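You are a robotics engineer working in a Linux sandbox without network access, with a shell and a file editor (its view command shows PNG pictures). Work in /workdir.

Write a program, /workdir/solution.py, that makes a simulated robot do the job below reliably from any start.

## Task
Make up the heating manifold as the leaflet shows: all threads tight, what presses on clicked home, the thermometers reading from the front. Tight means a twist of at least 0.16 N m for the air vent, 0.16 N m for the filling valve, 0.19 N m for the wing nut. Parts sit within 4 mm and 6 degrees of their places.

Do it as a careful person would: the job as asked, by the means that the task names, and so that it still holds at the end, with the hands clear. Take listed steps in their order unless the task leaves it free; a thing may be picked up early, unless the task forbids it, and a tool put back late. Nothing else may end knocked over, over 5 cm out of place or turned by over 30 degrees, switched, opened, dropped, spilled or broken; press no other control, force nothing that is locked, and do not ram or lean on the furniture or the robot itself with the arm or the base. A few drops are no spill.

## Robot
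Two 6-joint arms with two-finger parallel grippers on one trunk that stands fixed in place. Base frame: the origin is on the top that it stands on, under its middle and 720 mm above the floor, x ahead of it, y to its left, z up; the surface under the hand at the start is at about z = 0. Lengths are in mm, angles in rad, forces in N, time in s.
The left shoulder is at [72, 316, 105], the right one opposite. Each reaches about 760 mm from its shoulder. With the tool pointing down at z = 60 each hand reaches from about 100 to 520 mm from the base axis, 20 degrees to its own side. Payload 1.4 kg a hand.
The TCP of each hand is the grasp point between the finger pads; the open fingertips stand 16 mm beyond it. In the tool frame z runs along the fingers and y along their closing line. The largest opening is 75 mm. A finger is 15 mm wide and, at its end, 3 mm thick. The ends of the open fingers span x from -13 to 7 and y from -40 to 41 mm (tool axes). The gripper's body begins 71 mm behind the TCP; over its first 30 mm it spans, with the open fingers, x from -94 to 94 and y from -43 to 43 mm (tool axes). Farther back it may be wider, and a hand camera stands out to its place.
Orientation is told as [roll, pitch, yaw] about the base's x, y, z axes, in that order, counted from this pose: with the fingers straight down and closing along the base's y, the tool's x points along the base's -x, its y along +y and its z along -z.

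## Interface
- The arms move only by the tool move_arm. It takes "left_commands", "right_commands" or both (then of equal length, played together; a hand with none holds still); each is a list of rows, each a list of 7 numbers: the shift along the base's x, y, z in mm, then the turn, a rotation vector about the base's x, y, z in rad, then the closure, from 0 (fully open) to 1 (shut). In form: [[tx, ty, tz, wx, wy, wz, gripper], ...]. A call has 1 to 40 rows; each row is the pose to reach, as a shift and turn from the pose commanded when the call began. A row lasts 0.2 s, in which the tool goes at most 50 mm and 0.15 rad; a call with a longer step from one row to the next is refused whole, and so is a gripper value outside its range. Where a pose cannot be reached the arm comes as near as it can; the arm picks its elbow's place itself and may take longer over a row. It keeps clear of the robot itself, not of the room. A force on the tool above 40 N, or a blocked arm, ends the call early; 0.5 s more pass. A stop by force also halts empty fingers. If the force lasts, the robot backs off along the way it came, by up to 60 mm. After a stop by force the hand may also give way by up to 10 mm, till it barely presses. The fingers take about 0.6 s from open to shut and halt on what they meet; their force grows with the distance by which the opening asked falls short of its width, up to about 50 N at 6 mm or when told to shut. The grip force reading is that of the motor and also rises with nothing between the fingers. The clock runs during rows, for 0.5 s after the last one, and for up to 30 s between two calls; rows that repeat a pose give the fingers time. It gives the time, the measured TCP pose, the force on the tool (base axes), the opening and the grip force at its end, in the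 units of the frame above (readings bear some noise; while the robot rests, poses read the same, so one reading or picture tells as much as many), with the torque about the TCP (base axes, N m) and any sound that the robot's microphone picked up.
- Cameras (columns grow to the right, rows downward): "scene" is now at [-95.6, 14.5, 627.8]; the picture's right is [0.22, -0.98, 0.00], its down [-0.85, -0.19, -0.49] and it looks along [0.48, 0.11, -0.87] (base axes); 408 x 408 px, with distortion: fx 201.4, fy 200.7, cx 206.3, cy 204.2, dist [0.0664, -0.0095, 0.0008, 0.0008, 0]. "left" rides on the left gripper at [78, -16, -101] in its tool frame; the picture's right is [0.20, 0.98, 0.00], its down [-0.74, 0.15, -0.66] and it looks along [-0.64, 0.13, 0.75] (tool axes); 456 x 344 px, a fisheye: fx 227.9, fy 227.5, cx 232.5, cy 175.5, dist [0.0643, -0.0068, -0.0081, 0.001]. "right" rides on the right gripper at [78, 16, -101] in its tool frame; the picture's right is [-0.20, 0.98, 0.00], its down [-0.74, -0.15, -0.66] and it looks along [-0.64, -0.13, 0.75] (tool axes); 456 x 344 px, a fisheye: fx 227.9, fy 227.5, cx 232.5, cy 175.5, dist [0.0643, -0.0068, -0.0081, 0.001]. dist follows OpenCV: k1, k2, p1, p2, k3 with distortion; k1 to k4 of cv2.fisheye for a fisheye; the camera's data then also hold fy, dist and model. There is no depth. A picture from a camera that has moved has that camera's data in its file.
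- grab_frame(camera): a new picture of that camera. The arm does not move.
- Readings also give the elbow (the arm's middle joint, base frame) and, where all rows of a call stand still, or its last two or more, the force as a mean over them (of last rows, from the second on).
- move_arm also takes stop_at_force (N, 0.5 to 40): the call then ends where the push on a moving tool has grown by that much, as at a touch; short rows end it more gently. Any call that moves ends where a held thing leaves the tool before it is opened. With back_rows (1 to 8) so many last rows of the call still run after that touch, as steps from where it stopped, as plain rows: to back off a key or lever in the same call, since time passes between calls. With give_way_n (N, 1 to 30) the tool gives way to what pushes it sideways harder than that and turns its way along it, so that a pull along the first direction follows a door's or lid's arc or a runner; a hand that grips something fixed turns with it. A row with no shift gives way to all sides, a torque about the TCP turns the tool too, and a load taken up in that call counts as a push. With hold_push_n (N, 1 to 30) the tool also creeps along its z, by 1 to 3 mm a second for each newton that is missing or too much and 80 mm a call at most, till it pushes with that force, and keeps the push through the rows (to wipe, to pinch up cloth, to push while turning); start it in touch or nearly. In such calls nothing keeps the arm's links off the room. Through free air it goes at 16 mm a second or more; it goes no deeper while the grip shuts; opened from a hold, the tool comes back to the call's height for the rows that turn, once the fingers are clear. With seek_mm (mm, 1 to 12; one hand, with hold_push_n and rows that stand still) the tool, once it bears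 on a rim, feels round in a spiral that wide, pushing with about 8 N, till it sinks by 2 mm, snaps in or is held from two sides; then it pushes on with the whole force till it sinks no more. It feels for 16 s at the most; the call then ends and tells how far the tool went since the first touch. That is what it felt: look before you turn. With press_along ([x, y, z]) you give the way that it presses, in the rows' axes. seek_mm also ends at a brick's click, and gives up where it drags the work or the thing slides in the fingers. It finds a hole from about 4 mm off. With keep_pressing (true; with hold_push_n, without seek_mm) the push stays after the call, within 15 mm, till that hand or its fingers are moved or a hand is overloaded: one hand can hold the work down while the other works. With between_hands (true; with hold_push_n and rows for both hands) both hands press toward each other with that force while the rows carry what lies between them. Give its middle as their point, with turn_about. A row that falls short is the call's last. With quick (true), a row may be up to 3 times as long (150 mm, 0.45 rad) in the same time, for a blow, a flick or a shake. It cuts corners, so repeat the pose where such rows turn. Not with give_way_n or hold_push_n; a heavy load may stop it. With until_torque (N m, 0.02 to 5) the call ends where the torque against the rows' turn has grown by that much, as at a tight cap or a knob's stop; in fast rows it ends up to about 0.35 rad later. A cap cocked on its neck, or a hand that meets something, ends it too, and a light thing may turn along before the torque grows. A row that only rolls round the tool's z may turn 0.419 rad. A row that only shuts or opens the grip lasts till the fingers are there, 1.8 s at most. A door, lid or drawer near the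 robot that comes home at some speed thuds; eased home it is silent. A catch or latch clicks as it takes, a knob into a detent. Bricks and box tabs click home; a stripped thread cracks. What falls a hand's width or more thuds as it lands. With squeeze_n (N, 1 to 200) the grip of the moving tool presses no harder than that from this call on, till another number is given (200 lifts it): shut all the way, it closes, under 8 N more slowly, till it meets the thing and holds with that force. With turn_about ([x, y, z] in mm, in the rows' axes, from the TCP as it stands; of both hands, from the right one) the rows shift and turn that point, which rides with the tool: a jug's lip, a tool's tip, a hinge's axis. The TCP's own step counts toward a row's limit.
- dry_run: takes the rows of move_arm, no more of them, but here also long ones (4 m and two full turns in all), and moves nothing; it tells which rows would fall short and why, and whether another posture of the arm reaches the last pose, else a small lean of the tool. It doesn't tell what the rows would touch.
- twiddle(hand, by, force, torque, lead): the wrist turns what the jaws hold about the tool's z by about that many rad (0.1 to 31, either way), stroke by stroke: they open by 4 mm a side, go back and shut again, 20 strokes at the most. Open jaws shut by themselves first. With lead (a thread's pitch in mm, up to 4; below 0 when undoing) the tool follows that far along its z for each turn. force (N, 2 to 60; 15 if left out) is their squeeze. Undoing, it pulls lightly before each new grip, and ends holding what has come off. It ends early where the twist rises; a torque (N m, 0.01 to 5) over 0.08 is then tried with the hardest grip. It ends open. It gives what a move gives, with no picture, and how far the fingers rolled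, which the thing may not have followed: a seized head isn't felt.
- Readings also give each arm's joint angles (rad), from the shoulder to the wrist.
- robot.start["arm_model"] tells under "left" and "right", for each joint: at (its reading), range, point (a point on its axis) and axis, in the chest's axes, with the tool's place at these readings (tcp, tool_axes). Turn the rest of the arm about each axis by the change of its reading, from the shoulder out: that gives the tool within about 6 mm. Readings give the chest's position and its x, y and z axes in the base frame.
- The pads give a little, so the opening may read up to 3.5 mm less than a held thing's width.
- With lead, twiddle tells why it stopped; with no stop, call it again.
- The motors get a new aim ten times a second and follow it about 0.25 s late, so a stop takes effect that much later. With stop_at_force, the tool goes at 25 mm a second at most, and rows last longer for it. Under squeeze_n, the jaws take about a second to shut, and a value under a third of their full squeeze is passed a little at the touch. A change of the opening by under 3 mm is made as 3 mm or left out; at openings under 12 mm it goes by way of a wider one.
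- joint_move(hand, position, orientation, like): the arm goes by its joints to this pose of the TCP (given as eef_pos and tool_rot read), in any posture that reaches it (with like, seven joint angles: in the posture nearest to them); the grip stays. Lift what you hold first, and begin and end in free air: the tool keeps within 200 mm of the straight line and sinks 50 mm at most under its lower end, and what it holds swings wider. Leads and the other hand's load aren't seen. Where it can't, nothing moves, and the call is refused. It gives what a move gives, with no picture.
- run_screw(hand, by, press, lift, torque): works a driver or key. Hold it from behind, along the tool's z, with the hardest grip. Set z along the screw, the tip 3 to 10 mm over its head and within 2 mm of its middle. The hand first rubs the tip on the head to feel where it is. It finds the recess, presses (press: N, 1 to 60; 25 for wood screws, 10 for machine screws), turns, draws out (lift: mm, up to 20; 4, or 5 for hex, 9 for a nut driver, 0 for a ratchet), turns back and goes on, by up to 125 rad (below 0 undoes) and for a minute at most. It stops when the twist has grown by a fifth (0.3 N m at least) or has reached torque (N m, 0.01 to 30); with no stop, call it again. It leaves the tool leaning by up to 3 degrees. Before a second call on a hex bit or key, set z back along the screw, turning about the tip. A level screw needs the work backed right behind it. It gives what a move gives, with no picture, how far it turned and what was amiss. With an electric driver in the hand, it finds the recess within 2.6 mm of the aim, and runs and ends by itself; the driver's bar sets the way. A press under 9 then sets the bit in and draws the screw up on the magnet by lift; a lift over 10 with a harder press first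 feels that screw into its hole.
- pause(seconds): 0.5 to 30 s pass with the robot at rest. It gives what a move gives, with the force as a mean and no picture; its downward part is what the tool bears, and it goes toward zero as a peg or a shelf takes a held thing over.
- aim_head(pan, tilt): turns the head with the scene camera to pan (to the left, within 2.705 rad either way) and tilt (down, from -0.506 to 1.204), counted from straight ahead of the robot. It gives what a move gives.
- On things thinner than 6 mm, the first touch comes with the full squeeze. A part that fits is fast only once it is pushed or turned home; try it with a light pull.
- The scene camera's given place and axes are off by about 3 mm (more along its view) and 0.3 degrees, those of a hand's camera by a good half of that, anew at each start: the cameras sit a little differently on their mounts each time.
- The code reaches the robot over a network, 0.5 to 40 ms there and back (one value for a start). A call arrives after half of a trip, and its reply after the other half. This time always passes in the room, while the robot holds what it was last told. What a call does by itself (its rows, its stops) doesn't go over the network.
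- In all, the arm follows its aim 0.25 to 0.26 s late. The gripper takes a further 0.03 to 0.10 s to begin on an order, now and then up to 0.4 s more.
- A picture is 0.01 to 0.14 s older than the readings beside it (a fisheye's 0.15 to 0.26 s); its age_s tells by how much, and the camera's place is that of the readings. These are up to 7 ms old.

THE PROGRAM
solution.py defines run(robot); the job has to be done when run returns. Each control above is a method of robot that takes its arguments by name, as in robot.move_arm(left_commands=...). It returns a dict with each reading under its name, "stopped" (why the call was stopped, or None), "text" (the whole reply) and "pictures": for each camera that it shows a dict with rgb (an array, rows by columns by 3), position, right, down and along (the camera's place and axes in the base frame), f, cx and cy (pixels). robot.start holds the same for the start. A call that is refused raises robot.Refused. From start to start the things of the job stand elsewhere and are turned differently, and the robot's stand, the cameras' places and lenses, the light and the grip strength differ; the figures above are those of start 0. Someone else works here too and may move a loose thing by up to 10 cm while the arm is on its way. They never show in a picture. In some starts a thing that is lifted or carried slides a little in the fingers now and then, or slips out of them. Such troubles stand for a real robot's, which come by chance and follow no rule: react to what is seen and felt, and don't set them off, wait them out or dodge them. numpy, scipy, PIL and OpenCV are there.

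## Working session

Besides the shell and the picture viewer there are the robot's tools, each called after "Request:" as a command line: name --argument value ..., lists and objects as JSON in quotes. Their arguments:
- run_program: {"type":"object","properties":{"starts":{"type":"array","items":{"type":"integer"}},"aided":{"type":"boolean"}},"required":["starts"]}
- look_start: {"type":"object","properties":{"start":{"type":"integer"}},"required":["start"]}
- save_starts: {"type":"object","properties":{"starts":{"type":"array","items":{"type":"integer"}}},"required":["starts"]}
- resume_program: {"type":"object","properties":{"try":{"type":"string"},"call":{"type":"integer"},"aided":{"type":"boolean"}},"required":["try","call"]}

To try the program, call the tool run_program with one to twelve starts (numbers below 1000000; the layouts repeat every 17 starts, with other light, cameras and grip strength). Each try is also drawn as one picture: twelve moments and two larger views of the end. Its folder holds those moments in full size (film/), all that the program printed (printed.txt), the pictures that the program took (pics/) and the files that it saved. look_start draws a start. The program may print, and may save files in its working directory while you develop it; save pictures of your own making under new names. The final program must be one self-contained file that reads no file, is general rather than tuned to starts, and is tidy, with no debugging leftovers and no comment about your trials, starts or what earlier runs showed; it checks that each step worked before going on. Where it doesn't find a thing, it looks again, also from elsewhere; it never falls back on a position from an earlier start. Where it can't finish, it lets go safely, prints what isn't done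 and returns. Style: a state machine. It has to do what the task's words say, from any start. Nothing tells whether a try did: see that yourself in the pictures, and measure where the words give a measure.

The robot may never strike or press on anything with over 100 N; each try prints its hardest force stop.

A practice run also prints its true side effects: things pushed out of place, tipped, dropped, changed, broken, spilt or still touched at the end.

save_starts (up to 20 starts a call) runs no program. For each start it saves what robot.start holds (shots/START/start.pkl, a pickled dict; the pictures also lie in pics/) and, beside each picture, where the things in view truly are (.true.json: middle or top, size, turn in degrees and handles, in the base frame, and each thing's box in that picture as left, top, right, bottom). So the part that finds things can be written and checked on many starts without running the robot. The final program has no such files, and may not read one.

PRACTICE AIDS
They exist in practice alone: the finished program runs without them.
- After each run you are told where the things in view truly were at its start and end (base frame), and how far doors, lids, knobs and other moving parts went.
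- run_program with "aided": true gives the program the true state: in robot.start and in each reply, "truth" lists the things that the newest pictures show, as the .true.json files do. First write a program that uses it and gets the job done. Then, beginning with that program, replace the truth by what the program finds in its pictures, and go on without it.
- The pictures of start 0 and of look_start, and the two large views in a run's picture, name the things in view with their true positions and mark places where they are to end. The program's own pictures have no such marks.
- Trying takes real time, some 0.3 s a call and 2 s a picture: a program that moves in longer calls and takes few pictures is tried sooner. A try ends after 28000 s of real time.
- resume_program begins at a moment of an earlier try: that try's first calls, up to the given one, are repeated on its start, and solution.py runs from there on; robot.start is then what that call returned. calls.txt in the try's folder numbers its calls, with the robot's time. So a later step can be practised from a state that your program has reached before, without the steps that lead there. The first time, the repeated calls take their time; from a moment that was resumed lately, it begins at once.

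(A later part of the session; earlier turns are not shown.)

```bash
cd /workdir && cat src/d_vision.py src/e_kin.py src/f_arm.py
```

```text
# --------------------------------------------------------------------------------------------- vision


class Picture:
    """One camera picture with its lens model and, per pixel, how well it suits each colour."""

    def __init__(self, data):
        self.rgb = np.ascontiguousarray(data['rgb'], np.float32)
        self.fisheye = data.get('model') == 'fisheye'
        self.focal = np.array([data['f'], data.get('fy', data['f'])])
        self.middle = np.array([data['cx'], data['cy']])
        self.dist = np.r_[np.asarray(data.get('dist', []), float), np.zeros(5)]
        u, _, vt = np.linalg.svd(np.array([data['right'], data['down'], data['along']], float).T)
        self.pose = pose(data['position'], u @ vt)
        self.size = np.array(self.rgb.shape[1::-1])
        self.hand = []
        self.suits = self._colours()

    def _colours(self):
        r, g, b = np.log(cv2.GaussianBlur(self.rgb, (0, 0), 0.6) + 8).transpose(2, 0, 1)
        u, v, light = r - g, b - g, (r + g + b) / 3
        wood = (u > 0.07) & (u < 0.32) & (v < -0.06) & (v > -0.36) & (light > 4.4) & (r < 5.55)
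        level = 5.0
        if wood.sum() > 1500:
            u, v, level = u - np.median(u[wood]) + 0.17, v - np.median(v[wood]) - 0.17, np.median(light[wood])
        red = ramp(u + 0.35 * np.minimum(v, 0), 0.25, 0.45)
        blue = ramp(v - u, 0.35, 0.6)
        brass = ramp(-v, 0.33, 0.52) * (1 - red)
        plain = np.clip(1 - red - blue - brass, 0, 1)
        warm, dim = ramp(u - v, 0.14, 0.27), ramp(level - light, 0.35, 0.7)
        neutral = plain * (1 - warm)
        suits = np.zeros(self.rgb.shape[:2] + (ANY + 1,), np.float32)
        for colour, value in ((WOOD, plain * warm), (RED, red), (BLUE, blue), (BRASS, brass), (STEEL, neutral),
                              (GREY, neutral), (WHITE, neutral * (1 - 0.6 * dim)), (HAND, plain * dim), (HOLE, 0.7),
                              (DARK, neutral * ramp(level - light, 0.1, 0.45))):
            suits[..., colour] = value
        return suits

    def pixels(self, p):
        """Pixels of points given in the camera's axes."""
        d, x, y, z = self.dist, p[..., 0], p[..., 1], p[..., 2]
        if self.fisheye:
            r = np.hypot(x, y) + 1e-9
            a = np.minimum(np.arctan2(r, z), 1.5)
            s = a * a
            k = a * (1 + s * (d[0] + s * (d[1] + s * (d[2] + s * d[3])))) / r
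            x, y = x * k, y * k
        else:
            z = np.maximum(z, 0.45 * np.hypot(x, y))
            x, y = x / z, y / z
            s = x * x + y * y
            k = 1 + s * (d[0] + s * (d[1] + s * d[4]))
            x, y = (x * k + 2 * d[2] * x * y + d[3] * (s + 2 * x * x), y * k + d[2] * (s + 2 * y * y) + 2 * d[3] * x * y)
        return np.stack([x, y], -1) * self.focal + self.middle

    def rays(self, uv):
        """Unit rays, in the camera's axes, through the given pixels."""
        goal = (np.asarray(uv, float) - self.middle) / self.focal
        guess = goal.copy()
        for _ in range(6):
            if self.fisheye:
                a = np.linalg.norm(guess, axis=-1, keepdims=True) + 1e-9
                ray = np.concatenate([guess * np.sin(a) / a, np.cos(a)], -1)
            else:
                ray = unit(np.concatenate([guess, np.ones_like(guess[..., :1])], -1))
            guess += 0.87 * (goal - (self.pixels(ray) - self.middle) / self.focal)
        return ray

    def inside(self, uv, rim=3):
        ok = np.all((uv > rim) & (uv < self.size - 1 - rim), -1)
        return ok & (np.linalg.norm(uv - self.size / 2, axis=-1) < 246 - rim) if self.fisheye else ok

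    def suit(self, uv, colour):
        x, y = (np.clip(np.rint(uv[..., k]).astype(int), 0, self.size[k] - 1) for k in (0, 1))
        return self.suits[y, x, colour]

    def colour_at(self, uv):
        grid = np.ascontiguousarray(uv, np.float32)
        return cv2.remap(self.rgb, grid[..., 0], grid[..., 1], cv2.INTER_LINEAR, borderMode=cv2.BORDER_REPLICATE)


def first_hit(bodies, rays):
    """Depth and colour of what each ray from the camera meets first; bodies are (shape, pose in the camera)."""
    depth, colour = np.full(len(rays), np.inf), np.full(len(rays), -1)
    for shape, T in bodies:
        d, solid = shape.cast(inverse(T)[:3, 3], rays @ T[:3, :3])
        nearer = d < depth
        depth[nearer], colour[nearer] = d[nearer], shape.colour[solid[nearer]]
    return depth, colour


def outline(picture, shape, T, others, ground):
    """The edge points of a shape at T (camera axes) that should show, with the colours inside and outside."""
    point, along, face_a, face_b, solid = shape.edges()
    sight = point - inverse(T)[:3, 3]
    a, b = (face_a * sight).sum(1), (face_b * sight).sum(1)
    index = np.nonzero(a * b < 0)[0]
    p = apply(T, point[index])
    uv = picture.pixels(p)
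    tangent = picture.pixels(p + 0.2 * along[index] @ T[:3, :3].T) - uv
    normal = unit(tangent[:, ::-1] * (1, -1))
    outward = unit(np.cross(p, along[index] @ T[:3, :3].T))
    outward *= np.sign((outward * ((face_a + face_b)[index] @ T[:3, :3].T)).sum(1))[:, None]
    normal *= np.sign((normal * (picture.pixels(p + 0.2 * outward) - uv)).sum(1))[:, None]
    reach = np.linalg.norm(p, axis=1)
    density = np.linalg.norm(tangent, axis=1) / 0.2 * shape.spacing
    keep = picture.inside(uv) & (density > 0.25)
    index, p, normal, outward, reach, density = (v[keep] for v in (index, p, normal, outward, reach, density))
    bodies, step = [(shape, T)] + others, outward * (reach / picture.focal[0])[:, None]
    depth, colour = first_hit(bodies, unit(np.concatenate([p - 0.3 * step, p + 0.6 * step, p - 2.2 * step, p + 2.2 * step])))
    depth, colour = depth.reshape(4, -1), colour.reshape(4, -1)
    own = shape.colour[solid[index]]
    colour[colour < 0] = ground
    keep = ((colour[0] == own) & (depth[0] > reach - 6) & (depth[1] > reach - 4) & (colour[1] != own)
            & (colour[2] == own) & (colour[3] == colour[1]) & (colour[1] != HAND))
    return index[keep], normal[keep], own[keep], colour[1][keep], np.minimum(density[keep] / 3, 1)


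def find_edges(picture, uv, normal, inner, outer, span):
    """Along each normal, the offset (pixels) and quality of the colour step that suits the two colours best."""
    offsets = np.arange(-span - 2, span + 2.1, 0.5)
    line = uv[:, None] + offsets[None, :, None] * normal[:, None]
    side = (normal[:, ::-1] * (1, -1))[:, None]
    rgb = (picture.colour_at(line - side) + picture.colour_at(line) + picture.colour_at(line + side)) / 3
    slope = np.linalg.norm(rgb[:, 4:] - rgb[:, :-4], axis=2) + np.linalg.norm(rgb[:, 3:-1] - rgb[:, 1:-3], axis=2)
    left, mid, right = slope[:, 1:-3], slope[:, 2:-2], slope[:, 3:-1]
    a, b = picture.suit(line, inner[:, None]), picture.suit(line, outer[:, None])
    evidence = np.clip(np.maximum(a[:, :-8] - a[:, 8:], b[:, 8:] - b[:, :-8]), 0, 1)
    evidence = (0.15 + evidence) * (0.3 + 0.7 * a[:, :-8]) / 1.15
    quality = (mid >= left) * (mid > right) * evidence * mid / (mid + 40)
    centres = offsets[4:-4]
    best = np.argmax(quality * np.exp(-0.5 * (centres / (0.7 * span)) ** 2), 1)
    rows = np.arange(len(uv))
    left, mid, right = left[rows, best], mid[rows, best], right[rows, best]
    fine = 0.25 * (right - left) / np.maximum(2 * mid - left - right, 1e-6)
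    return centres[best] + np.clip(fine, -0.25, 0.25), quality[rows, best]


class Fit:
    """A fitted pose, its covariance, and the share of the model's edges that were found on it."""

    def __init__(self, T, cov, support, count):
        self.pose, self.cov, self.support, self.count = T, cov, support, count


def fit_edges(picture, shape, T, prior, others=(), ground=WOOD, spans=(10, 6, 4, 2.5, 2), anchor=None, riders=()):
    """Fits the pose T (camera axes) of a shape to the picture's edges.

    prior is the information matrix of the step from anchor to the result. others stand still in the camera's
    axes and riders move with the shape; both only hide edges or lie behind them.
    """
    anchor = T if anchor is None else anchor
    fit = Fit(T, np.linalg.inv(prior), 0.0, 0)
    for span in spans:
        around = list(others) + [(s, T @ P) for s, P in riders]
        index, normal, inner, outer, density = outline(picture, shape, T, around, ground)
        if len(index) < 6:
            return Fit(T, fit.cov, 0.0, 0)
        point = shape.edges()[0][index]
        uv = picture.pixels(apply(T, point))
        offset, quality = find_edges(picture, uv, normal, inner, outer, span)
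        found = uv + normal * offset[:, None]
        for scale in (0.6 * span, 0.4 * span, 0.25 * span, 0.25 * span):
            p = apply(T, point)
            uv = picture.pixels(p)
            miss = ((found - uv) * normal).sum(1)
            rate = np.stack([((picture.pixels(p + 0.1 * e) - uv) * normal).sum(1) / 0.1 for e in np.eye(3)], 1)
            J = np.c_[rate, np.cross(p - T[:3, 3], rate)]
            weight = density * quality / (1 + (miss / scale) ** 2) ** 2 / max(0.5, 0.3 * span) ** 2
            cov = np.linalg.inv(J.T @ (J * weight[:, None]) + prior)
            T = nudged(T, cov @ (J.T @ (weight * miss) - prior @ difference(T, anchor)))
        good = (np.abs(miss) < 1.0) & (quality > 0.08)
        fit = Fit(T, cov, float(density @ good / density.sum()), float(density @ good))
        fit.edges = index, normal, found, quality * density, inner, outer
    return fit


def information(spread, R=np.eye(3)):
    """Information matrix of a pose whose six spreads are given in the axes R."""
    B = np.kron(np.eye(2), R)
    return B @ np.diag(1 / np.asarray(spread, float) ** 2) @ B.T




# ----------------------------------------------------------------------------------------- kinematics

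JOINTS = [0, 1, 3, 4, 5, 6]
LOWEST = np.array([-2.583, -1.535, 0.30, -1.535, 0.035, -2.059])
HIGHEST = np.array([3.019, 2.059, 3.054, 1.535, 3.106, 2.059])
UPPER_ARM, FOREARM, CRANK = 264.0, math.hypot(245, 60), math.atan2(60, 245)
WRIST, TOOL, TOOL_OFFSET = 74.0, 166.2, 44.0


def arm_base(hand):
    return np.array([60.0, -300.0 * SIDE[hand], 105.1])


def forward(hand, q, links=False):
    """Tool poses for joint angles (..., 6); with links, also shoulder, elbow and the two wrist centres."""
    side, q = SIDE[hand], np.moveaxis(np.asarray(q, float), -1, 0)[..., None]
    radial = np.cos(q[0]) * EX + np.sin(side * q[0]) * EY
    across = np.cos(q[0]) * EY - np.sin(side * q[0]) * EX

    def leaning(angle):
        return np.sin(angle) * radial + np.cos(angle) * EZ

    pitch, swing, roll = q[1] + q[2] + q[3], side * (pi / 2 - q[4]), side * q[5]
    shoulder = arm_base(hand) + 20 * radial
    elbow = shoulder + UPPER_ARM * leaning(q[1])
    knuckle = elbow + FOREARM * leaning(q[1] + q[2] - CRANK)
    wrist = knuckle + WRIST * leaning(pitch)
    z, x = np.cos(swing) * leaning(pitch) + np.sin(swing) * across, leaning(pitch + pi / 2)
    x = np.cos(roll) * x + np.sin(roll) * np.cross(z, x)
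    T = np.zeros(z.shape[:-1] + (4, 4))
    T[..., :3, :] = np.stack([x, np.cross(z, x), z, wrist + TOOL * z + TOOL_OFFSET * x], -1)
    T[..., 3, 3] = 1
    return (T, np.stack([shoulder, elbow, knuckle, wrist], -2)) if links else T


def backward(hand, T):
    """Joint angles for tool poses (..., 4, 4); a pose out of reach gives an elbow angle beyond its range."""
    side, x, z = SIDE[hand], T[..., :3, 0], T[..., :3, 2]
    w = T[..., :3, 3] - TOOL * z - TOOL_OFFSET * x - arm_base(hand)
    turn = np.arctan2(w[..., 1], w[..., 0])
    c, s = np.cos(turn), np.sin(turn)
    swing = np.arcsin(np.clip(c * z[..., 1] - s * z[..., 0], -1, 1))
    pitch = np.arctan2(c * z[..., 0] + s * z[..., 1], z[..., 2]) % (2 * pi)
    u, v = np.hypot(w[..., 0], w[..., 1]) - 20 - WRIST * np.sin(pitch), w[..., 2] - WRIST * np.cos(pitch)
    bend = np.arccos(np.clip((u * u + v * v - UPPER_ARM ** 2 - FOREARM ** 2) / (2 * UPPER_ARM * FOREARM), -1, 1))
    lift = np.arctan2(u, v) - np.arctan2(FOREARM * np.sin(bend), UPPER_ARM + FOREARM * np.cos(bend))
    x0 = np.stack([np.cos(pitch) * c, np.cos(pitch) * s, -np.sin(pitch)], -1)
    roll = np.arctan2((x * np.cross(z, x0)).sum(-1), (x * x0).sum(-1))
    return np.stack([side * turn, lift, bend + CRANK, pitch - lift - bend - CRANK, pi / 2 - side * swing, side * roll], -1)


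def leeway(q):
    """How far the nearest joint is from the end of its range."""
    return np.minimum(q - LOWEST, HIGHEST - q).min(-1)


def jacobian(hand, q):
    """Shift of the TCP and turn of the tool for a unit step of each joint."""
    T = forward(hand, q + np.vstack([np.zeros(6), np.eye(6) * 1e-5]))
    return np.array([difference(step, T[0]) for step in T[1:]]).T / 1e-5


# ---------------------------------------------------------------------------------------------- an arm

FRICTION = np.array([0.006, 0.022, 0.019, 0.022, 0.018, 0.014])
SCATTER = np.array([0.003, 0.004, 0.005, 0.004, 0.004, 0.004])
PLAY = np.array([0.0035, 0.002, 0.001, 0.001, 0.001, 0.001])
USUAL_ERROR = np.r_[np.zeros(9), 0.008, 0.016, 0.003]
ERROR_SPREAD = np.r_[0.015, 0.015, 0.02, 0.05, 0.05, 0.05, 10, 10, 3, 0.005, 0.008, 0.005]


class Trouble(Exception):
    """A step didn't go as planned; the state machine decides how to go on."""


def reported_pose(reply, hand):
    roll, pitch, yaw = reply[hand + '_tool_rot']
    return pose(reply[hand + '_eef_pos'], rotation(yaw * EZ) @ rotation(pitch * EY) @ rotation(roll * EX) @ TOOL_DOWN)


def roll_pitch_yaw(T):
    R = T[:3, :3] @ TOOL_DOWN
    return [math.atan2(R[2, 1], R[2, 2]), -math.asin(R[2, 0]), math.atan2(R[1, 0], R[0, 0])]


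class Arm:
    """One arm: its readings, the error of those readings, and moves that allow for the joints' friction.

    Joint angles are as the motors read them; tool poses are true ones. error holds the joints' offsets, a shift
    of the base, and the sag of three joints.
    """

    def __init__(self, robot, hand):
        self.robot, self.hand = robot, hand
        self.error, self.friction = USUAL_ERROR.copy(), FRICTION.copy()
        self.sense, self.bias = np.zeros(6), np.zeros(6)
        self.mount = inverse(reported_pose(robot.start, hand)) @ Picture(robot.start['pictures'][hand]).pose
        self.q = self.aim = backward(hand, reported_pose(robot.start, hand))
        self.opening, self.adrift = OPEN, True
        self.load, self.held = None, None
        self.note(robot.start)

    def note(self, reply):
        q = backward(self.hand, reported_pose(reply, self.hand))
        self.sense = np.clip(self.sense + (q - self.q) / PLAY, -1, 1)
        self.q, self.reply = q, reply
        self.width, self.force = reply[self.hand + '_width'], np.array(reply[self.hand + '_force'])

    @staticmethod
    def deviation(q, error):
        fore, pitch = np.sin(q[..., 1] + q[..., 2] - CRANK), np.sin(q[..., 1:4].sum(-1))
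        sag = np.zeros_like(q)
        sag[..., 1:4] = error[9:] * np.stack([np.sin(q[..., 1]) + 0.6 * fore, fore + 0.33 * pitch, pitch], -1)
        return error[:6] + sag

    def slackened(self):
        """The joint angles less the play that the last movement has left."""
        return self.q - PLAY * self.sense

    def tool(self, q=None, error=None, links=False):
        q, error = self.slackened() if q is None else q, self.error if error is None else error
        T, centres = forward(self.hand, q + self.deviation(q, error), True)
        T[..., :3, 3] += error[6:9]
        return (T, centres + error[6:9]) if links else T

    def joints(self, T):
        q = backward(self.hand, shift(*-self.error[6:9]) @ T)
        return q - self.deviation(q, self.error)

    def near_joints(self, T):
        """Joint angles that put the TCP at T, with the tool leaning outward where the wrist can't bend far enough."""
        T = np.array(T)
        for _ in range(5):
            q = self.joints(T)
            excess = np.clip(np.maximum(q[..., 3] - HIGHEST[3] + 0.07, 0.2 * (LOWEST[2] + 0.07 - q[..., 2])), 0, 0.3)
            turn = SIDE[self.hand] * q[..., 0]
            axis = np.cross(np.stack([np.sin(turn), -np.cos(turn), 0 * turn], -1)[..., None, :], -np.eye(3))
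            lean = 0.6 * excess[..., None, None]
            T[..., :3, :3] = (np.eye(3) + np.sin(lean) * axis + (1 - np.cos(lean)) * axis @ axis) @ T[..., :3, :3]
        return self.joints(T)

    def rows(self, aims, opening, step=44.0):
        """Rows for move_arm that lead from the present aim through these aims, and the aim of each row."""
        dense = [self.aim]
        for goal in aims:
            for count in itertools.count(1):
                piece = np.linspace(dense[-1], goal, count + 1)
                T = forward(self.hand, piece)
                if (np.linalg.norm(np.diff(T[:, :3, 3], axis=0), axis=1).max() < step
                        and np.linalg.norm(np.diff(T[:, :3, :3], axis=0), axis=(1, 2)).max() < step / 230):
                    break
            dense += list(piece[1:])
        T = forward(self.hand, np.array(dense))
        return [[*map(float, difference(A, T[0])), 1 - opening / OPEN] for A in T[1:]], dense[1:]

    def send(self, aims, opening=None, rest=0, step=44.0, **options):
        """Leads the motors' aim through the given joint angles, then lets rest rows pass."""
        self.opening = self.opening if opening is None else float(np.clip(opening, 0, OPEN))
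        aims = [np.clip(q, LOWEST + 0.004, HIGHEST - 0.004) for q in aims]
        aims += aims[-1:] * rest
        sounds = ''
        while aims:
            rows, aims = self.rows(aims, self.opening, step)
            self.note(self.robot.move_arm(**{self.hand + '_commands': rows[:40]}, **options))
            sounds += self.reply['text']
            if self.reply['stopped'] or 'short' in self.reply['text']:
                self.aim, self.adrift = self.q, True
                raise Trouble(f"the {self.hand} arm was stopped ({self.reply['stopped'] or 'it fell short'})")
            self.aim, aims = aims[:40][-1], aims[40:]
        return sounds

    def would_pass(self, path):
        """Whether the robot's own guard lets the arm follow this path."""
        rows = self.rows(path, self.opening, 70.0)[0]
        rows = rows[::-1][::math.ceil(len(rows) / 40)][::-1]
        try:
            return 'short' not in self.robot.dry_run(**{self.hand + '_commands': rows})['text']
        except self.robot.Refused:
            return False

    def anchor(self):
        """In free air: makes the motors' aim a known one again."""
        if self.adrift:
            aim = np.clip(self.q, LOWEST + 0.02, HIGHEST - 0.02)
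            T = forward(self.hand, aim)
            self.note(self.robot.joint_move(hand=self.hand, position=T[:3, 3].tolist(), orientation=roll_pitch_yaw(T)))
            self.aim, self.adrift, self.bias = aim, False, np.zeros(6)

    def follow(self, path, opening=None, rest=2, step=44.0, exact=False, free=True, **options):
        """Moves along a path of joint angles, each joint's aim running ahead by its friction.

        exact takes up the friction before each leg. free says that nothing is touched, so that what is left of
        the lag can be learned.
        """
        aims, last, way = [], self.q, np.zeros(6)
        for q in path:
            way = np.where(np.abs(q - last) > 0.002, np.sign(q - last), 0)
            lead = self.bias + self.friction * way
            aims += [last + 0.8 * lead + 0.2 * self.bias] * exact + [q + lead]
            last = q
        before = self.q
        sounds = self.send(aims, opening, rest, step, **options)
        if free and rest > 1:
            lag = np.clip(self.aim - self.q - self.bias - self.friction * way, -0.03, 0.03)
            lag *= (np.abs(self.q - before) > 0.02) * np.abs(way)
            self.bias += 0.5 * lag
            self.friction += 0.1 * lag * way * (self.load is None)
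        return sounds

    def grip(self, opening, **options):
        self.send([self.aim], opening, rest=3, **options)

    def look(self):
        """A picture from the hand's camera, with the camera's true pose and the hand's own shape."""
        picture = Picture(self.robot.grab_frame(camera=self.hand)['pictures'][self.hand])
        picture.pose = self.tool() @ self.mount
        picture.hand = [(hand_shape(round(self.width)), inverse(self.mount))]
        return picture

    def find_mount(self, pictures):
        """Measures where the camera really sits on the hand, from how it sees the fingers."""
        steps = []
        for picture in pictures:
            shape, T = picture.hand[0]
            fit = fit_edges(picture, shape, T, information([2.5] * 3 + [0.003] * 3), ground=ANY, spans=(12, 8, 5, 3, 2))
            if fit.support > 0.7:
                steps.append(difference(inverse(fit.pose), self.mount))
        if steps:
            self.mount = nudged(self.mount, np.median(steps, 0))

    def calibrate(self, sightings, target):
        """Fits the error of the readings to sightings (joint angles, Fit) of a thing whose pose is target."""
        steps = np.diag(ERROR_SPREAD * 1e-3)
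        for _ in range(3):
            matrix = np.diag(1 / ERROR_SPREAD ** 2)
            vector = matrix @ (USUAL_ERROR - self.error)
            for q, fit in sightings:
                seen = [inverse(self.tool(q, self.error + step) @ self.mount) @ target for step in (0, *steps)]
                J = np.array([difference(T, seen[0]) for T in seen[1:]]).T / np.diag(steps)
                miss = difference(fit.pose, seen[0])
                weight = np.linalg.inv(4 * fit.cov + J[:, :6] @ J[:, :6].T * 0.002 ** 2 + np.diag([0.2] * 3 + [2e-6] * 3))
                weight /= max(1.0, math.sqrt(miss @ weight @ miss) / 6)
                matrix, vector = matrix + J.T @ weight @ J, vector + J.T @ weight @ miss
            self.error = self.error + np.linalg.solve(matrix, vector)
```

```bash
cd /workdir && cat src/g_room.py src/h_plan.py
```

```text
# ------------------------------------------------------------------------- what is known of the bench

HEAD_POST = np.array([(0.0, 0.0, 0.0), (-96.0, 14.0, 628.0)])


class Body:
    """A thing on the bench. A part has a kind, and a place once it sits on the manifold."""

    def __init__(self, shape, T, kind=None, merit=0.0):
        self.shape, self.pose, self.kind, self.merit = shape, T, kind, merit
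        self.place = None

    @property
    def middle(self):
        return apply(self.pose, self.kind.middle)


def in_camera(picture, bodies):
    return [(body.shape, inverse(picture.pose) @ body.pose) for body in bodies]


def segment_distance(p, a, b):
    t = np.clip(((p - a) * (b - a)).sum(-1) / ((b - a) ** 2).sum(-1), 0, 1)
    return np.linalg.norm(p - a - t[..., None] * (b - a), axis=-1)


class Sweep:
    """A picture made ready for searching: a grid of rays, and which of them no known body accounts for."""

    def __init__(self, picture, bodies):
        self.picture, self.pitch = picture, 3 if picture.fisheye else 1
        self.uv = np.stack(np.meshgrid(*[np.arange(0, n, self.pitch) for n in picture.size]), -1)
        self.rays = picture.rays(self.uv.reshape(-1, 2))
        self.open = picture.inside(self.uv)
        self.hide(picture.hand + in_camera(picture, bodies))

    def hide(self, bodies):
        index = np.nonzero(self.open.ravel())[0]
        self.open.ravel()[index[first_hit(bodies, self.rays[index])[1] >= 0]] = False

    def shows(self, uv):
        x, y = (np.clip(np.rint(uv[..., k] / self.pitch).astype(int), 0, self.open.shape[1 - k] - 1) for k in (0, 1))
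        return self.open[y, x]

    def spots(self, colour, height, wanted, pitch):
        """Places on the bench where a point at this height would show in this colour."""
        picture = self.picture
        rays = self.rays[(self.open & (picture.suit(self.uv, colour) > 0.45)).ravel()] @ picture.pose[:3, :3].T
        rays = rays[rays[:, 2] < -0.35]
        p = picture.pose[:3, 3] + rays * (height - picture.pose[2, 3]) / rays[:, 2:]
        return np.unique(np.rint(p[wanted(p)] * (1, 1, 0) / pitch), axis=0) * pitch

    def scores(self, skin, T, spots):
        """For a shape at T above each spot: the area that shows in the right colours, and its share of all."""
        picture, (point, normal, colour, area) = self.picture, skin
        point, normal, camera = apply(T, point), normal @ T[:3, :3].T, inverse(picture.pose)
        facing = unit(picture.pose[:3, 3] - spots) @ normal.T
        centre = apply(camera, spots).astype(np.float32)[:, None]
        uv, rim = (picture.pixels(centre + (p @ camera[:3, :3].T).astype(np.float32)) for p in (point, point + 5 * normal))
        front = np.maximum(facing, 0) * (colour != ANY)
        right = (front * self.shows(uv) * (2 * picture.suit(uv, colour) - 1)).sum(1)
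        spill = ((np.abs(facing) < 0.3) * self.shows(rim) * picture.suit(rim, colour)).sum(1)
        return (right - 0.5 * spill) * area, right / (front.sum(1) + 1e-6)

    def guesses(self, skin, rest, key, colour, yaws, wanted, pitch=5.0, count=6, apart=20.0):
        """The likeliest poses of a shape that rests in this way, by colour alone; two headings for each place."""
        key = apply(rest, key)
        spots = self.spots(colour, key[2], wanted, pitch)
        if not len(spots):
            return []
        turns = [spin(EZ, yaw) @ shift(-key[0], -key[1]) @ rest for yaw in yaws]
        if len(spots) > 60 and len(turns) > 1:
            rough = [column[::4] for column in skin[:3]] + [skin[3]]
            best = np.max([self.scores(rough, T, spots)[0] for T in turns], 0)
            spots = spots[np.argsort(-best)[:max(60, 25 * count)]]
        score, share = np.array([self.scores(skin, T, spots) for T in turns]).transpose(1, 0, 2)
        found = []
        for _ in range(count):
            turn, spot = np.unravel_index(np.argmax(score), score.shape)
            if score[turn, spot] <= 0:
                break
            near = np.linalg.norm(spots - spots[spot], axis=1) < apart
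            other = np.where(np.outer(np.abs(wrap(yaws - yaws[turn])) > 1, near), score, -np.inf)
            pairs = [(turn, spot), np.unravel_index(np.argmax(other), score.shape)]
            pairs = pairs[:1 + (other.max() > 0.5 * score[turn, spot])]
            found += [shift(*spots[s]) @ turns[t] for t, s in pairs if share[t, s] > 0.12]
            score[:, near] = -np.inf
        return found

    def parts(self, kind, wanted, bodies, count=6, floor=0.0):
        """Parts of this kind that the picture may show, the most convincing first."""
        picture, found = self.picture, []
        others = picture.hand + in_camera(picture, bodies)
        for rest, (key, colour) in itertools.product(kind.rests, kind.keys):
            span = 2 * pi if kind.size.max() > 200 or rest is not kind.rests[0] else pi
            yaws = np.arange(0, span, min(pi / 12, 12 / kind.size.max()))
            yaws = yaws[:1] if kind.round and rest is kind.rests[0] else yaws
            for T in self.guesses(kind.skin, shift(z=floor) @ rest, key, colour, yaws, wanted, count=count):
                part = self.measure(kind, T, others, spans=(7, 4, 2.5, 2) if picture.fisheye else (3, 2, 1.5))
                if part.merit > 0.12:
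                    found.append(part)
        return sorted(found, key=lambda part: -part.merit)

    def measure(self, kind, T, others, spans):
        """The part fitted to the picture from the resting pose T on, with a merit from 0 to 1."""
        picture = self.picture
        roll = 0.2 if abs(T[2, 2]) < 0.5 else 0.01
        along = unit(np.cross(np.cross(EZ, T[:3, 2]), EZ)) if roll > 0.1 else EX
        axes = picture.pose[:3, :3].T @ np.array([along, np.cross(EZ, along), EZ]).T
        T = inverse(picture.pose) @ T
        middle = shift(*kind.middle)
        prior = information([12, 12, 2.0, roll, 0.015, 0.3], axes)
        lever = np.eye(6)
        lever[:3, 3:] = np.cross((T @ middle - T)[:3, 3], np.eye(3))
        fit = fit_edges(picture, kind.shape, T, lever.T @ prior @ lever, others, spans=spans)
        T = kind.levelled(picture.pose @ fit.pose)
        spot = T[None, :3, 3] * (1, 1, 0)
        share = self.scores(kind.skin, shift(*-spot[0]) @ T, spot)[1][0]
        part = Body(kind.shape, T, kind, fit.support ** 2 * math.sqrt(max(share, 0)) * min(1.0, fit.count / 18))
        part.fit = fit
        return part


def dial_heading(picture, T):
    """The pose of a thermometer, turned so that its x axis points to the top of the dial, and how clear that is."""
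    r, a = np.meshgrid(np.arange(2, 16.1, 0.5), np.radians(np.arange(360)), indexing='ij')
    x, y = r * np.cos(a), r * np.sin(a)
    p = apply(inverse(picture.pose) @ T, np.stack([x, y, 0 * x + 26.1], -1))
    seen = first_hit(picture.hand, unit(p.reshape(-1, 3)))[0].reshape(r.shape) > np.linalg.norm(p, axis=-1)
    light = picture.colour_at(picture.pixels(p)).min(-1)
    ink = np.clip(1 - light / np.median(light, 1, keepdims=True), 0, 0.5) * seen
    ticks = (r > 12.5) * (np.abs(wrap(a)) < 2.3) * np.exp(-(r * wrap(a, pi / 6)) ** 2)
    text = np.exp(-((x + 9) / 3.3) ** 4 - (y / 4.8) ** 4)
    needle = (r < 10.5) * np.exp(-(r * wrap(a - 1.49)) ** 2)
    marks = (2 * ticks + 0.5 * text + needle) * np.sqrt(r)
    marks, ink = (v - v.mean(1, keepdims=True) for v in (marks, ink * np.sqrt(r)))
    match = np.fft.irfft((np.fft.rfft(ink) * np.fft.rfft(marks).conj()).sum(0)) / (length(ink) * length(marks) + 1e-9)
    return T @ spin(EZ, np.radians(np.argmax(match))), float(match.max())


class Room:
    """The plate, the leaflet, the parts and the two arms, and how much room they leave."""

    def __init__(self, arms):
        self.arms, self.parts = arms, []
        self.plate = self.leaflet = None

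    def bodies(self, without=None):
        carried = [arm.load for arm in self.arms]
        return [body for body in [self.plate, self.leaflet] + self.parts
                if body is not None and body is not without and body not in carried]

    def gap(self, points, without=None, reach=45.0, bench=True):
        """Distance of points from the bench and what stands on it."""
        gap = np.minimum(points[:, 2], reach) if bench else np.full(len(points), reach)
        for body in self.bodies(without):
            radius = length(body.shape.high - body.shape.low) / 2 + reach
            centre = apply(body.pose, (body.shape.high + body.shape.low) / 2)
            near = np.nonzero(((points - centre) ** 2).sum(1) < radius ** 2)[0]
            if len(near):
                gap[near] = np.minimum(gap[near], body.shape.distance(apply(inverse(body.pose), points[near]), reach))
        return gap

    def robot_gap(self, arm, points, centres):
        """Distance of points (n, m, 3) from the head's post, the arm's own base and upper arm, and the other arm."""
        shoulder, elbow = centres[:, None, 0], centres[:, None, 1]
        limbs = [(*HEAD_POST, 48), (shoulder, elbow, 40), (shoulder, shoulder + EZ, 52)]
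        for other in self.arms:
            limbs.append((arm_base(other.hand) * (1, 1, 0), arm_base(other.hand) * (1, 1, 0.6), 48))
            if other is not arm:
                T, chain = other.tool(links=True)
                chain = [*chain, T[:3, 3]]
                limbs += [(a, b, r) for a, b, r in zip(chain, chain[1:], (52, 45, 45, 125))]
        return np.min([segment_distance(points, a, b) - r for a, b, r in limbs], 0)

    def clearance(self, arm, q, opening, without=None, load=None, tips=0.0):
        """For each posture in q, the least gap between the arm, with its load (points, tool axes), and all else.

        tips is allowed in addition between the fingers and the bench top.
        """
        if not len(q):
            return np.zeros(0)
        T, centres = arm.tool(q, links=True)
        balls = hand_balls(arm.hand, round(opening))
        if load is not None:
            balls = np.vstack([balls, np.c_[load, np.zeros(len(load))]])
        points, radius = apply(T, balls[:, :3]), balls[:, 3]
        own = (self.robot_gap(arm, points, centres) - radius).min(1)
        t = np.array([0.3, 0.6, 1.0])[:, None]
        links = np.concatenate([centres[:, 1:2] + t * (centres[:, 2:3] - centres[:, 1:2]), centres[:, 3:]], 1)
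        own = np.minimum(own, (segment_distance(links, *HEAD_POST) - 85).min(1))
        points, radius = np.concatenate([points, links], 1), np.r_[radius, np.full(4, 36.0)]
        gap = self.gap(points.reshape(-1, 3), without, 55.0).reshape(len(q), -1)
        gap = np.where((gap == points[..., 2]) & (radius == 0), gap + tips, gap)
        return np.minimum(own, (gap - radius).min(1))

    def on_bench(self, p):
        """Which points lie where a loose part could be, within the arms' reach and before the leaflet."""
        flat = p[:, :2]
        reach = np.min([np.linalg.norm(flat - arm_base(hand)[:2], axis=1) for hand in SIDE], 0)
        ok = (reach < 730) & (reach > 60) & (flat[:, 0] > 40) & (np.abs(flat[:, 1]) < 720)
        if self.leaflet is not None:
            local = apply(inverse(self.leaflet.pose), p)
            ok &= (local[:, 0] < 0) | (np.abs(local[:, 1]) > 211)
        return ok & (np.linalg.norm(flat, axis=1) > 60)

    def add(self, found):
        """Takes in newly seen parts; of two that claim the same room, the more convincing one stays."""
        for part in found:
            rivals = [other for other in self.parts
                      if min(a.shape.distance(apply(inverse(a.pose), b.middle[None]))[0]
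                             for a, b in ((part, other), (other, part))) < 6
                      or length(other.middle - part.middle) < 15]
            if all(other.place is None and other.merit < part.merit for other in rivals):
                self.parts = [other for other in self.parts if other not in rivals] + [part]

    def keep_best(self):
        """Forgets the least convincing parts of each kind of which too many were seen."""
        ranked = sorted(self.parts, key=lambda part: (part.place is None, -part.merit))
        self.parts = [part for kind in KINDS.values() for part in [p for p in ranked if p.kind is kind][:kind.count]]


# ------------------------------------------------------------------------------------------- planning

HOVER = 45.0
PARKED = np.array([-1.0, -0.15, 1.25, 1.1, pi / 2, 0.0])
REGRASP_COST = 4.0


class Move:
    """One pick and place: the arm, the number of the grasp, the opening before it, and the poses the part may end in."""

    def __init__(self, arm, grasp_number, opening, targets, final, cost):
        self.arm, self.number, self.opening = arm, grasp_number, opening
        self.targets, self.final, self.cost = targets, final, cost


def load_points(arm):
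    return None if arm.load is None else apply(arm.held, arm.load.kind.hull)


def column(arm, T, heights):
    """The postures with the tool at these heights above T."""
    return arm.near_joints(np.array([shift(z=h) @ T for h in heights]))


def posture_cost(arm, T):
    """How awkward it is to work with the tool at T; infinite where the arm can't."""
    room = np.minimum(leeway(arm.joints(T)), leeway(arm.joints(shift(z=12) @ T)) + 0.015)
    return np.where(room > 0.04, 1.5 * ramp(-room, -0.2, -0.04) ** 2 + 2 * (1 + T[..., 2, 2]), np.inf)


def bench_cost(kind, T):
    """For each grasp of a part that rests at T: how near the hand comes to the bench, and how lopsided it holds."""
    tools, cost = T @ kind.grasps, np.full(len(kind.grasps), np.inf)
    index = np.nonzero((tools[:, 2, 2] < -0.4) & (np.abs(tools[:, 2, 1]) < (0.55 if kind.round else 0.2))
                       & ((abs(T[2, 2]) < 0.5) | ~kind.loose))[0]
    for width in np.unique(kind.widths[index]):
        some = index[kind.widths[index] == width]
        balls = hand_balls('right', round(min(width + 16, OPEN)))
        height = apply(tools[some], balls[:, :3])[..., 2] - balls[:, 3]
        tips, body = height[:, balls[:, 2] > -12].min(1), height[:, balls[:, 2] <= -12].min(1)
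        cost[some] = np.where((tips > 0.5) & (body > 2.5), 2 * ramp(-body, -14, -2.5) ** 2 + ramp(-tips, -3, 0), np.inf)
    return cost + 8 * tools[:, 2, 1] ** 2 + 4.0 * kind.loose


def mount_cost(arm, kind, T):
    """Beyond posture_cost: pressing and turning go best with the tool upright and the wrist above the work."""
    cost = posture_cost(arm, T)
    if kind.joint != 'lay':
        wrist = T[..., :2, 3] * 0 + TOOL * T[..., :2, 2] + (kind.joint == 'press') * TOOL_OFFSET * T[..., :2, 0]
        cost = cost + (np.linalg.norm(wrist, axis=-1) / 55) ** 2
    return cost


class Planner:
    """Chooses grasps, places to set a part down on the way, and paths."""

    def __init__(self, room):
        self.room = room
        self.random = np.random.default_rng(1)
        self.views = self.random.uniform([-1.5, -0.6, 0.6, 0.0, 0.8, -1.9], [1.7, 1.1, 2.3, 1.45, 2.34, 1.9], (24000, 6))

    def margin(self, arm, q, opening, load):
        return self.room.clearance(arm, q, opening, load=load) - 30 * (leeway(q) < 0.02)

    def route(self, arm, goal, opening, start=None, load=None):
        """A clear path to the posture goal that the robot's guard lets pass, or None."""
        check = start is None
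        start, load = arm.q if check else start, load_points(arm) if check else load
        ends = self.margin(arm, np.array([start, goal]), opening, load)
        if ends[1] < 0:
            return None
        swing = np.array([550, 550, 450, 300, 250, 130]) + (0 if load is None else np.abs(load).max())

        def clear(a, b):
            q = np.linspace(a, b, int(np.abs(b - a) @ swing / 22) + 3)
            need = np.min([np.full(len(q), 16.0)] + [gap - 2 + 0.04 * np.abs(q - end) @ swing
                                                     for gap, end in zip(ends, (start, goal))], 0)
            return all((self.margin(arm, q[k::4], opening, load) > need[k::4]).all() for k in (2, 0, 1, 3))

        def lifted(q, height):
            return column(arm, arm.tool(q), [height])[0]

        def trials():
            yield []
            for height in (40, 80, 130, 190):
                up = [lifted(q, max(15.0, height + 70 - arm.tool(q)[2, 3])) for q in (start, goal)]
                yield from ([up[1]], [up[0]], up)
            for _ in range(60):
                up = [lifted(q, self.random.uniform(20, 160)) for q in (start, goal)]
                via = (up[0] + up[1]) / 2 + self.random.normal(0, 1, 6) * (0.35, 0.2, 0.3, 0.3, 0.3, 0.5)
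                yield [up[0], np.clip(via, LOWEST + 0.1, HIGHEST - 0.1), up[1]]

        refusals = 0
        for vias in trials():
            path = [start, *vias, goal]
            if all(clear(a, b) for a, b in zip(path, path[1:])):
                if not check or arm.would_pass(path[1:]):
                    return path[1:]
                refusals += 1
                if refusals > 3:
                    break
        return None

    def room_cost(self, arm, T, opening, without=None, heights=(0, 15, 30, HOVER)):
        """How tight it is for the hand to come down to T and go up again; infinite where it would touch."""
        q = column(arm, T, heights)
        gap = self.room.clearance(arm, q, opening, without, tips=6.0).min()
        return 3 * ramp(-gap, -7, -1) ** 2 if gap > 1 and leeway(q).min() > 0.02 else np.inf

    def opening_for(self, arm, part, number):
        """The opening that leaves most room round the part for this grasp, and its cost."""
        T, width = part.pose @ part.kind.grasps[number], part.kind.widths[number]
        cost, opening = min((self.room_cost(arm, T, min(width + spare, OPEN)) + extra, min(width + spare, OPEN))
                            for spare, extra in ((22, 0), (14, 0.4)))
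        return opening, cost

    def placing(self, arm, part, tools, final, width):
        """Of these tool poses for setting a part down, the number of the best and its cost."""
        cost = mount_cost(arm, part.kind, tools) if final else posture_cost(arm, tools)
        best, lowest = None, np.inf
        for k in np.argsort(cost)[:12]:
            if cost[k] >= lowest:
                break
            total = cost[k] + self.room_cost(arm, tools[k], min(width + 10, OPEN), part)
            if total < lowest:
                best, lowest = k, total
        return best, lowest

    def stations(self, part):
        """Free places on the bench in each way that the part can rest there, with a cost for each."""
        kind, room = part.kind, self.room
        spots = np.array([(x, y, 0.0) for x in range(130, 531, 25) for y in range(-550, 551, 25)])
        reach = np.min([np.linalg.norm(spots[:, :2] - arm_base(hand)[:2], axis=1) for hand in SIDE], 0)
        gap = room.gap(spots + 20 * EZ, part, 110.0, bench=False) - kind.size[:2].min() / 2
        keep = (reach > 190) & (reach < 440) & (gap > 22) & room.on_bench(spots)
        spots = spots[keep][np.argsort(-gap[keep])]
        chosen = []
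        for spot in spots:
            if all(length(spot - other) > 45 for other in chosen):
                chosen.append(spot)
        poses, costs, rests = [], [], []
        for number, rest in enumerate(kind.rests):
            yaws = [0] if kind.alike and number == 0 else np.arange(12) * pi / 6
            T = np.array([shift(*spot) @ spin(EZ, yaw) @ rest for spot in chosen for yaw in yaws]).reshape(-1, 4, 4)
            hull = apply(T, kind.hull[:24])
            gap = room.gap(hull.reshape(-1, 3), part, 50.0, bench=False).reshape(hull.shape[:2])
            for foot in [arm_base(hand) for hand in SIDE] + [0 * EX]:
                gap = np.minimum(gap, np.linalg.norm(hull[..., :2] - foot[:2], axis=2) - 90)
            gap = gap.min(1)
            poses, rests = poses + list(T[gap > 14]), rests + [number] * int((gap > 14).sum())
            costs += list(1.5 * ramp(-gap[gap > 14], -50, -14) ** 2)
        poses = np.array(poses).reshape(-1, 4, 4)
        return poses, np.array(costs) + np.linalg.norm(poses[:, :2, 3] - part.pose[:2, 3], axis=1) / 600, np.array(rests)

    def plan(self, part, goal, banned=()):
        """The next move on the part's cheapest way to its goal, or None. banned lists (hand, grasp) that failed."""
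        kind, arms = part.kind, self.room.arms
        count = kind.family.max() + 1
        first = np.unique(kind.family, return_index=True)[1]
        here = bench_cost(kind, part.pose)
        picks = np.array([here + posture_cost(arm, part.pose @ kind.grasps) for arm in arms])
        for hand, number in banned:
            picks[[arm.hand for arm in arms].index(hand), number] += 6
        goals = goal @ kind.turns
        mounts = np.array([np.where(kind.loose[first], np.inf, mount_cost(arm, kind, goals[:, None] @ kind.grasps[first]).min(0))
                           for arm in arms])
        poses, tolls, visits = np.zeros((0, 4, 4)), np.zeros(0), np.zeros((2, 0, count))
        openings, checked = {}, set()
        for _ in range(150):
            onward, stop = mounts, None
            for _ in range(2 if len(poses) else 0):
                value = (visits + onward[:, None]).min((0, 2)) + tolls + REGRASP_COST
                stop = visits + value[:, None]
                onward = np.minimum(mounts, stop.min(1))
            total = picks + onward[:, kind.family]
            a, number = np.unravel_index(np.argmin(total), total.shape)
            if total[a, number] > 6.5 and 'stations' not in checked:
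                checked.add('stations')
                poses, tolls, rests = self.stations(part)
                visits = self.visit_costs(kind, poses, rests)
                continue
            if total[a, number] == np.inf:
                return None
            arm, family, width = arms[a], kind.family[number], kind.widths[number]
            if (a, number) not in openings:
                openings[a, number], extra = self.opening_for(arm, part, number)
                picks[a, number] += extra
                continue
            final = mounts[a, family] <= onward[a, family]
            station = -1 if final else int(np.argmin(stop[a, :, family]))
            last = (a, family) if final else np.unravel_index(np.argmin(visits[:, station] + mounts), mounts.shape)
            if mounts[last] < np.inf and last not in checked:
                checked.add(last)
                tools = goals @ kind.grasps[first[last[1]]]
                mounts[last] = self.placing(arms[last[0]], part, tools, True, kind.widths[first[last[1]]])[1]
                continue
            targets = goals if final else poses[station] @ (kind.turns if kind.alike and not kind.loose[number] else kind.turns[:1])
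            if not final and (a, station, family) not in checked:
                checked.add((a, station, family))
                targets = targets[bench_cost_of(kind, targets, number) < np.inf]
                visits[a, station, family] += max(0, self.placing(arm, part, targets @ kind.grasps[number], False, width)[1]
                                                  - visits[a, station, family])
                continue
            if not final:
                cost = bench_cost_of(kind, targets, number)
                targets = targets[cost < cost.min() + 1.5]
            return Move(arm, number, openings[a, number], targets, final, total[a, number])
        return None

    def visit_costs(self, kind, poses, rests):
        """For each arm, station and family of grasps: the cost of working there, were nothing else in the way."""
        costs = np.full((len(self.room.arms), len(poses), kind.family.max() + 1), np.inf)
        for number, rest in enumerate(kind.rests):
            base, some = bench_cost(kind, rest), np.nonzero(rests == number)[0]
            usable = np.nonzero(base < np.inf)[0]
            tools = poses[some, None] @ kind.grasps[usable]
            for a, arm in enumerate(self.room.arms):
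                cost = posture_cost(arm, tools) + base[usable]
                for k, family in enumerate(kind.family[usable]):
                    costs[a, some, family] = np.minimum(costs[a, some, family], cost[:, k])
        return costs

    def viewpoints(self, arm, picture, points):
        """Postures in free air, and for each how well its camera would see each of the points (0 to 1)."""
        T = arm.tool(self.views)
        camera = T @ arm.mount
        keep = (T[:, 2, 3] > 135) & (T[:, 2, 2] < -0.55) & (camera[:, 2, 3] > 190) & (camera[:, 2, 3] < 330)
        q, camera = self.views[keep], camera[keep]
        sweep = Sweep(picture, [])
        sweep.open = cv2.erode(sweep.open.astype(np.uint8), np.ones((11, 11), np.uint8), borderValue=0) > 0
        p = apply(inverse(camera), points).astype(np.float32)
        distance = np.linalg.norm(p, axis=2)
        steep = (camera[:, 2, 3, None] - points[:, 2]) / distance
        return q, sweep.shows(picture.pixels(p)) * ramp(-distance, -440, -310) * ramp(steep, 0.45, 0.65)


def bench_cost_of(kind, poses, number):
    return np.array([bench_cost(kind, T)[number] for T in poses])
```

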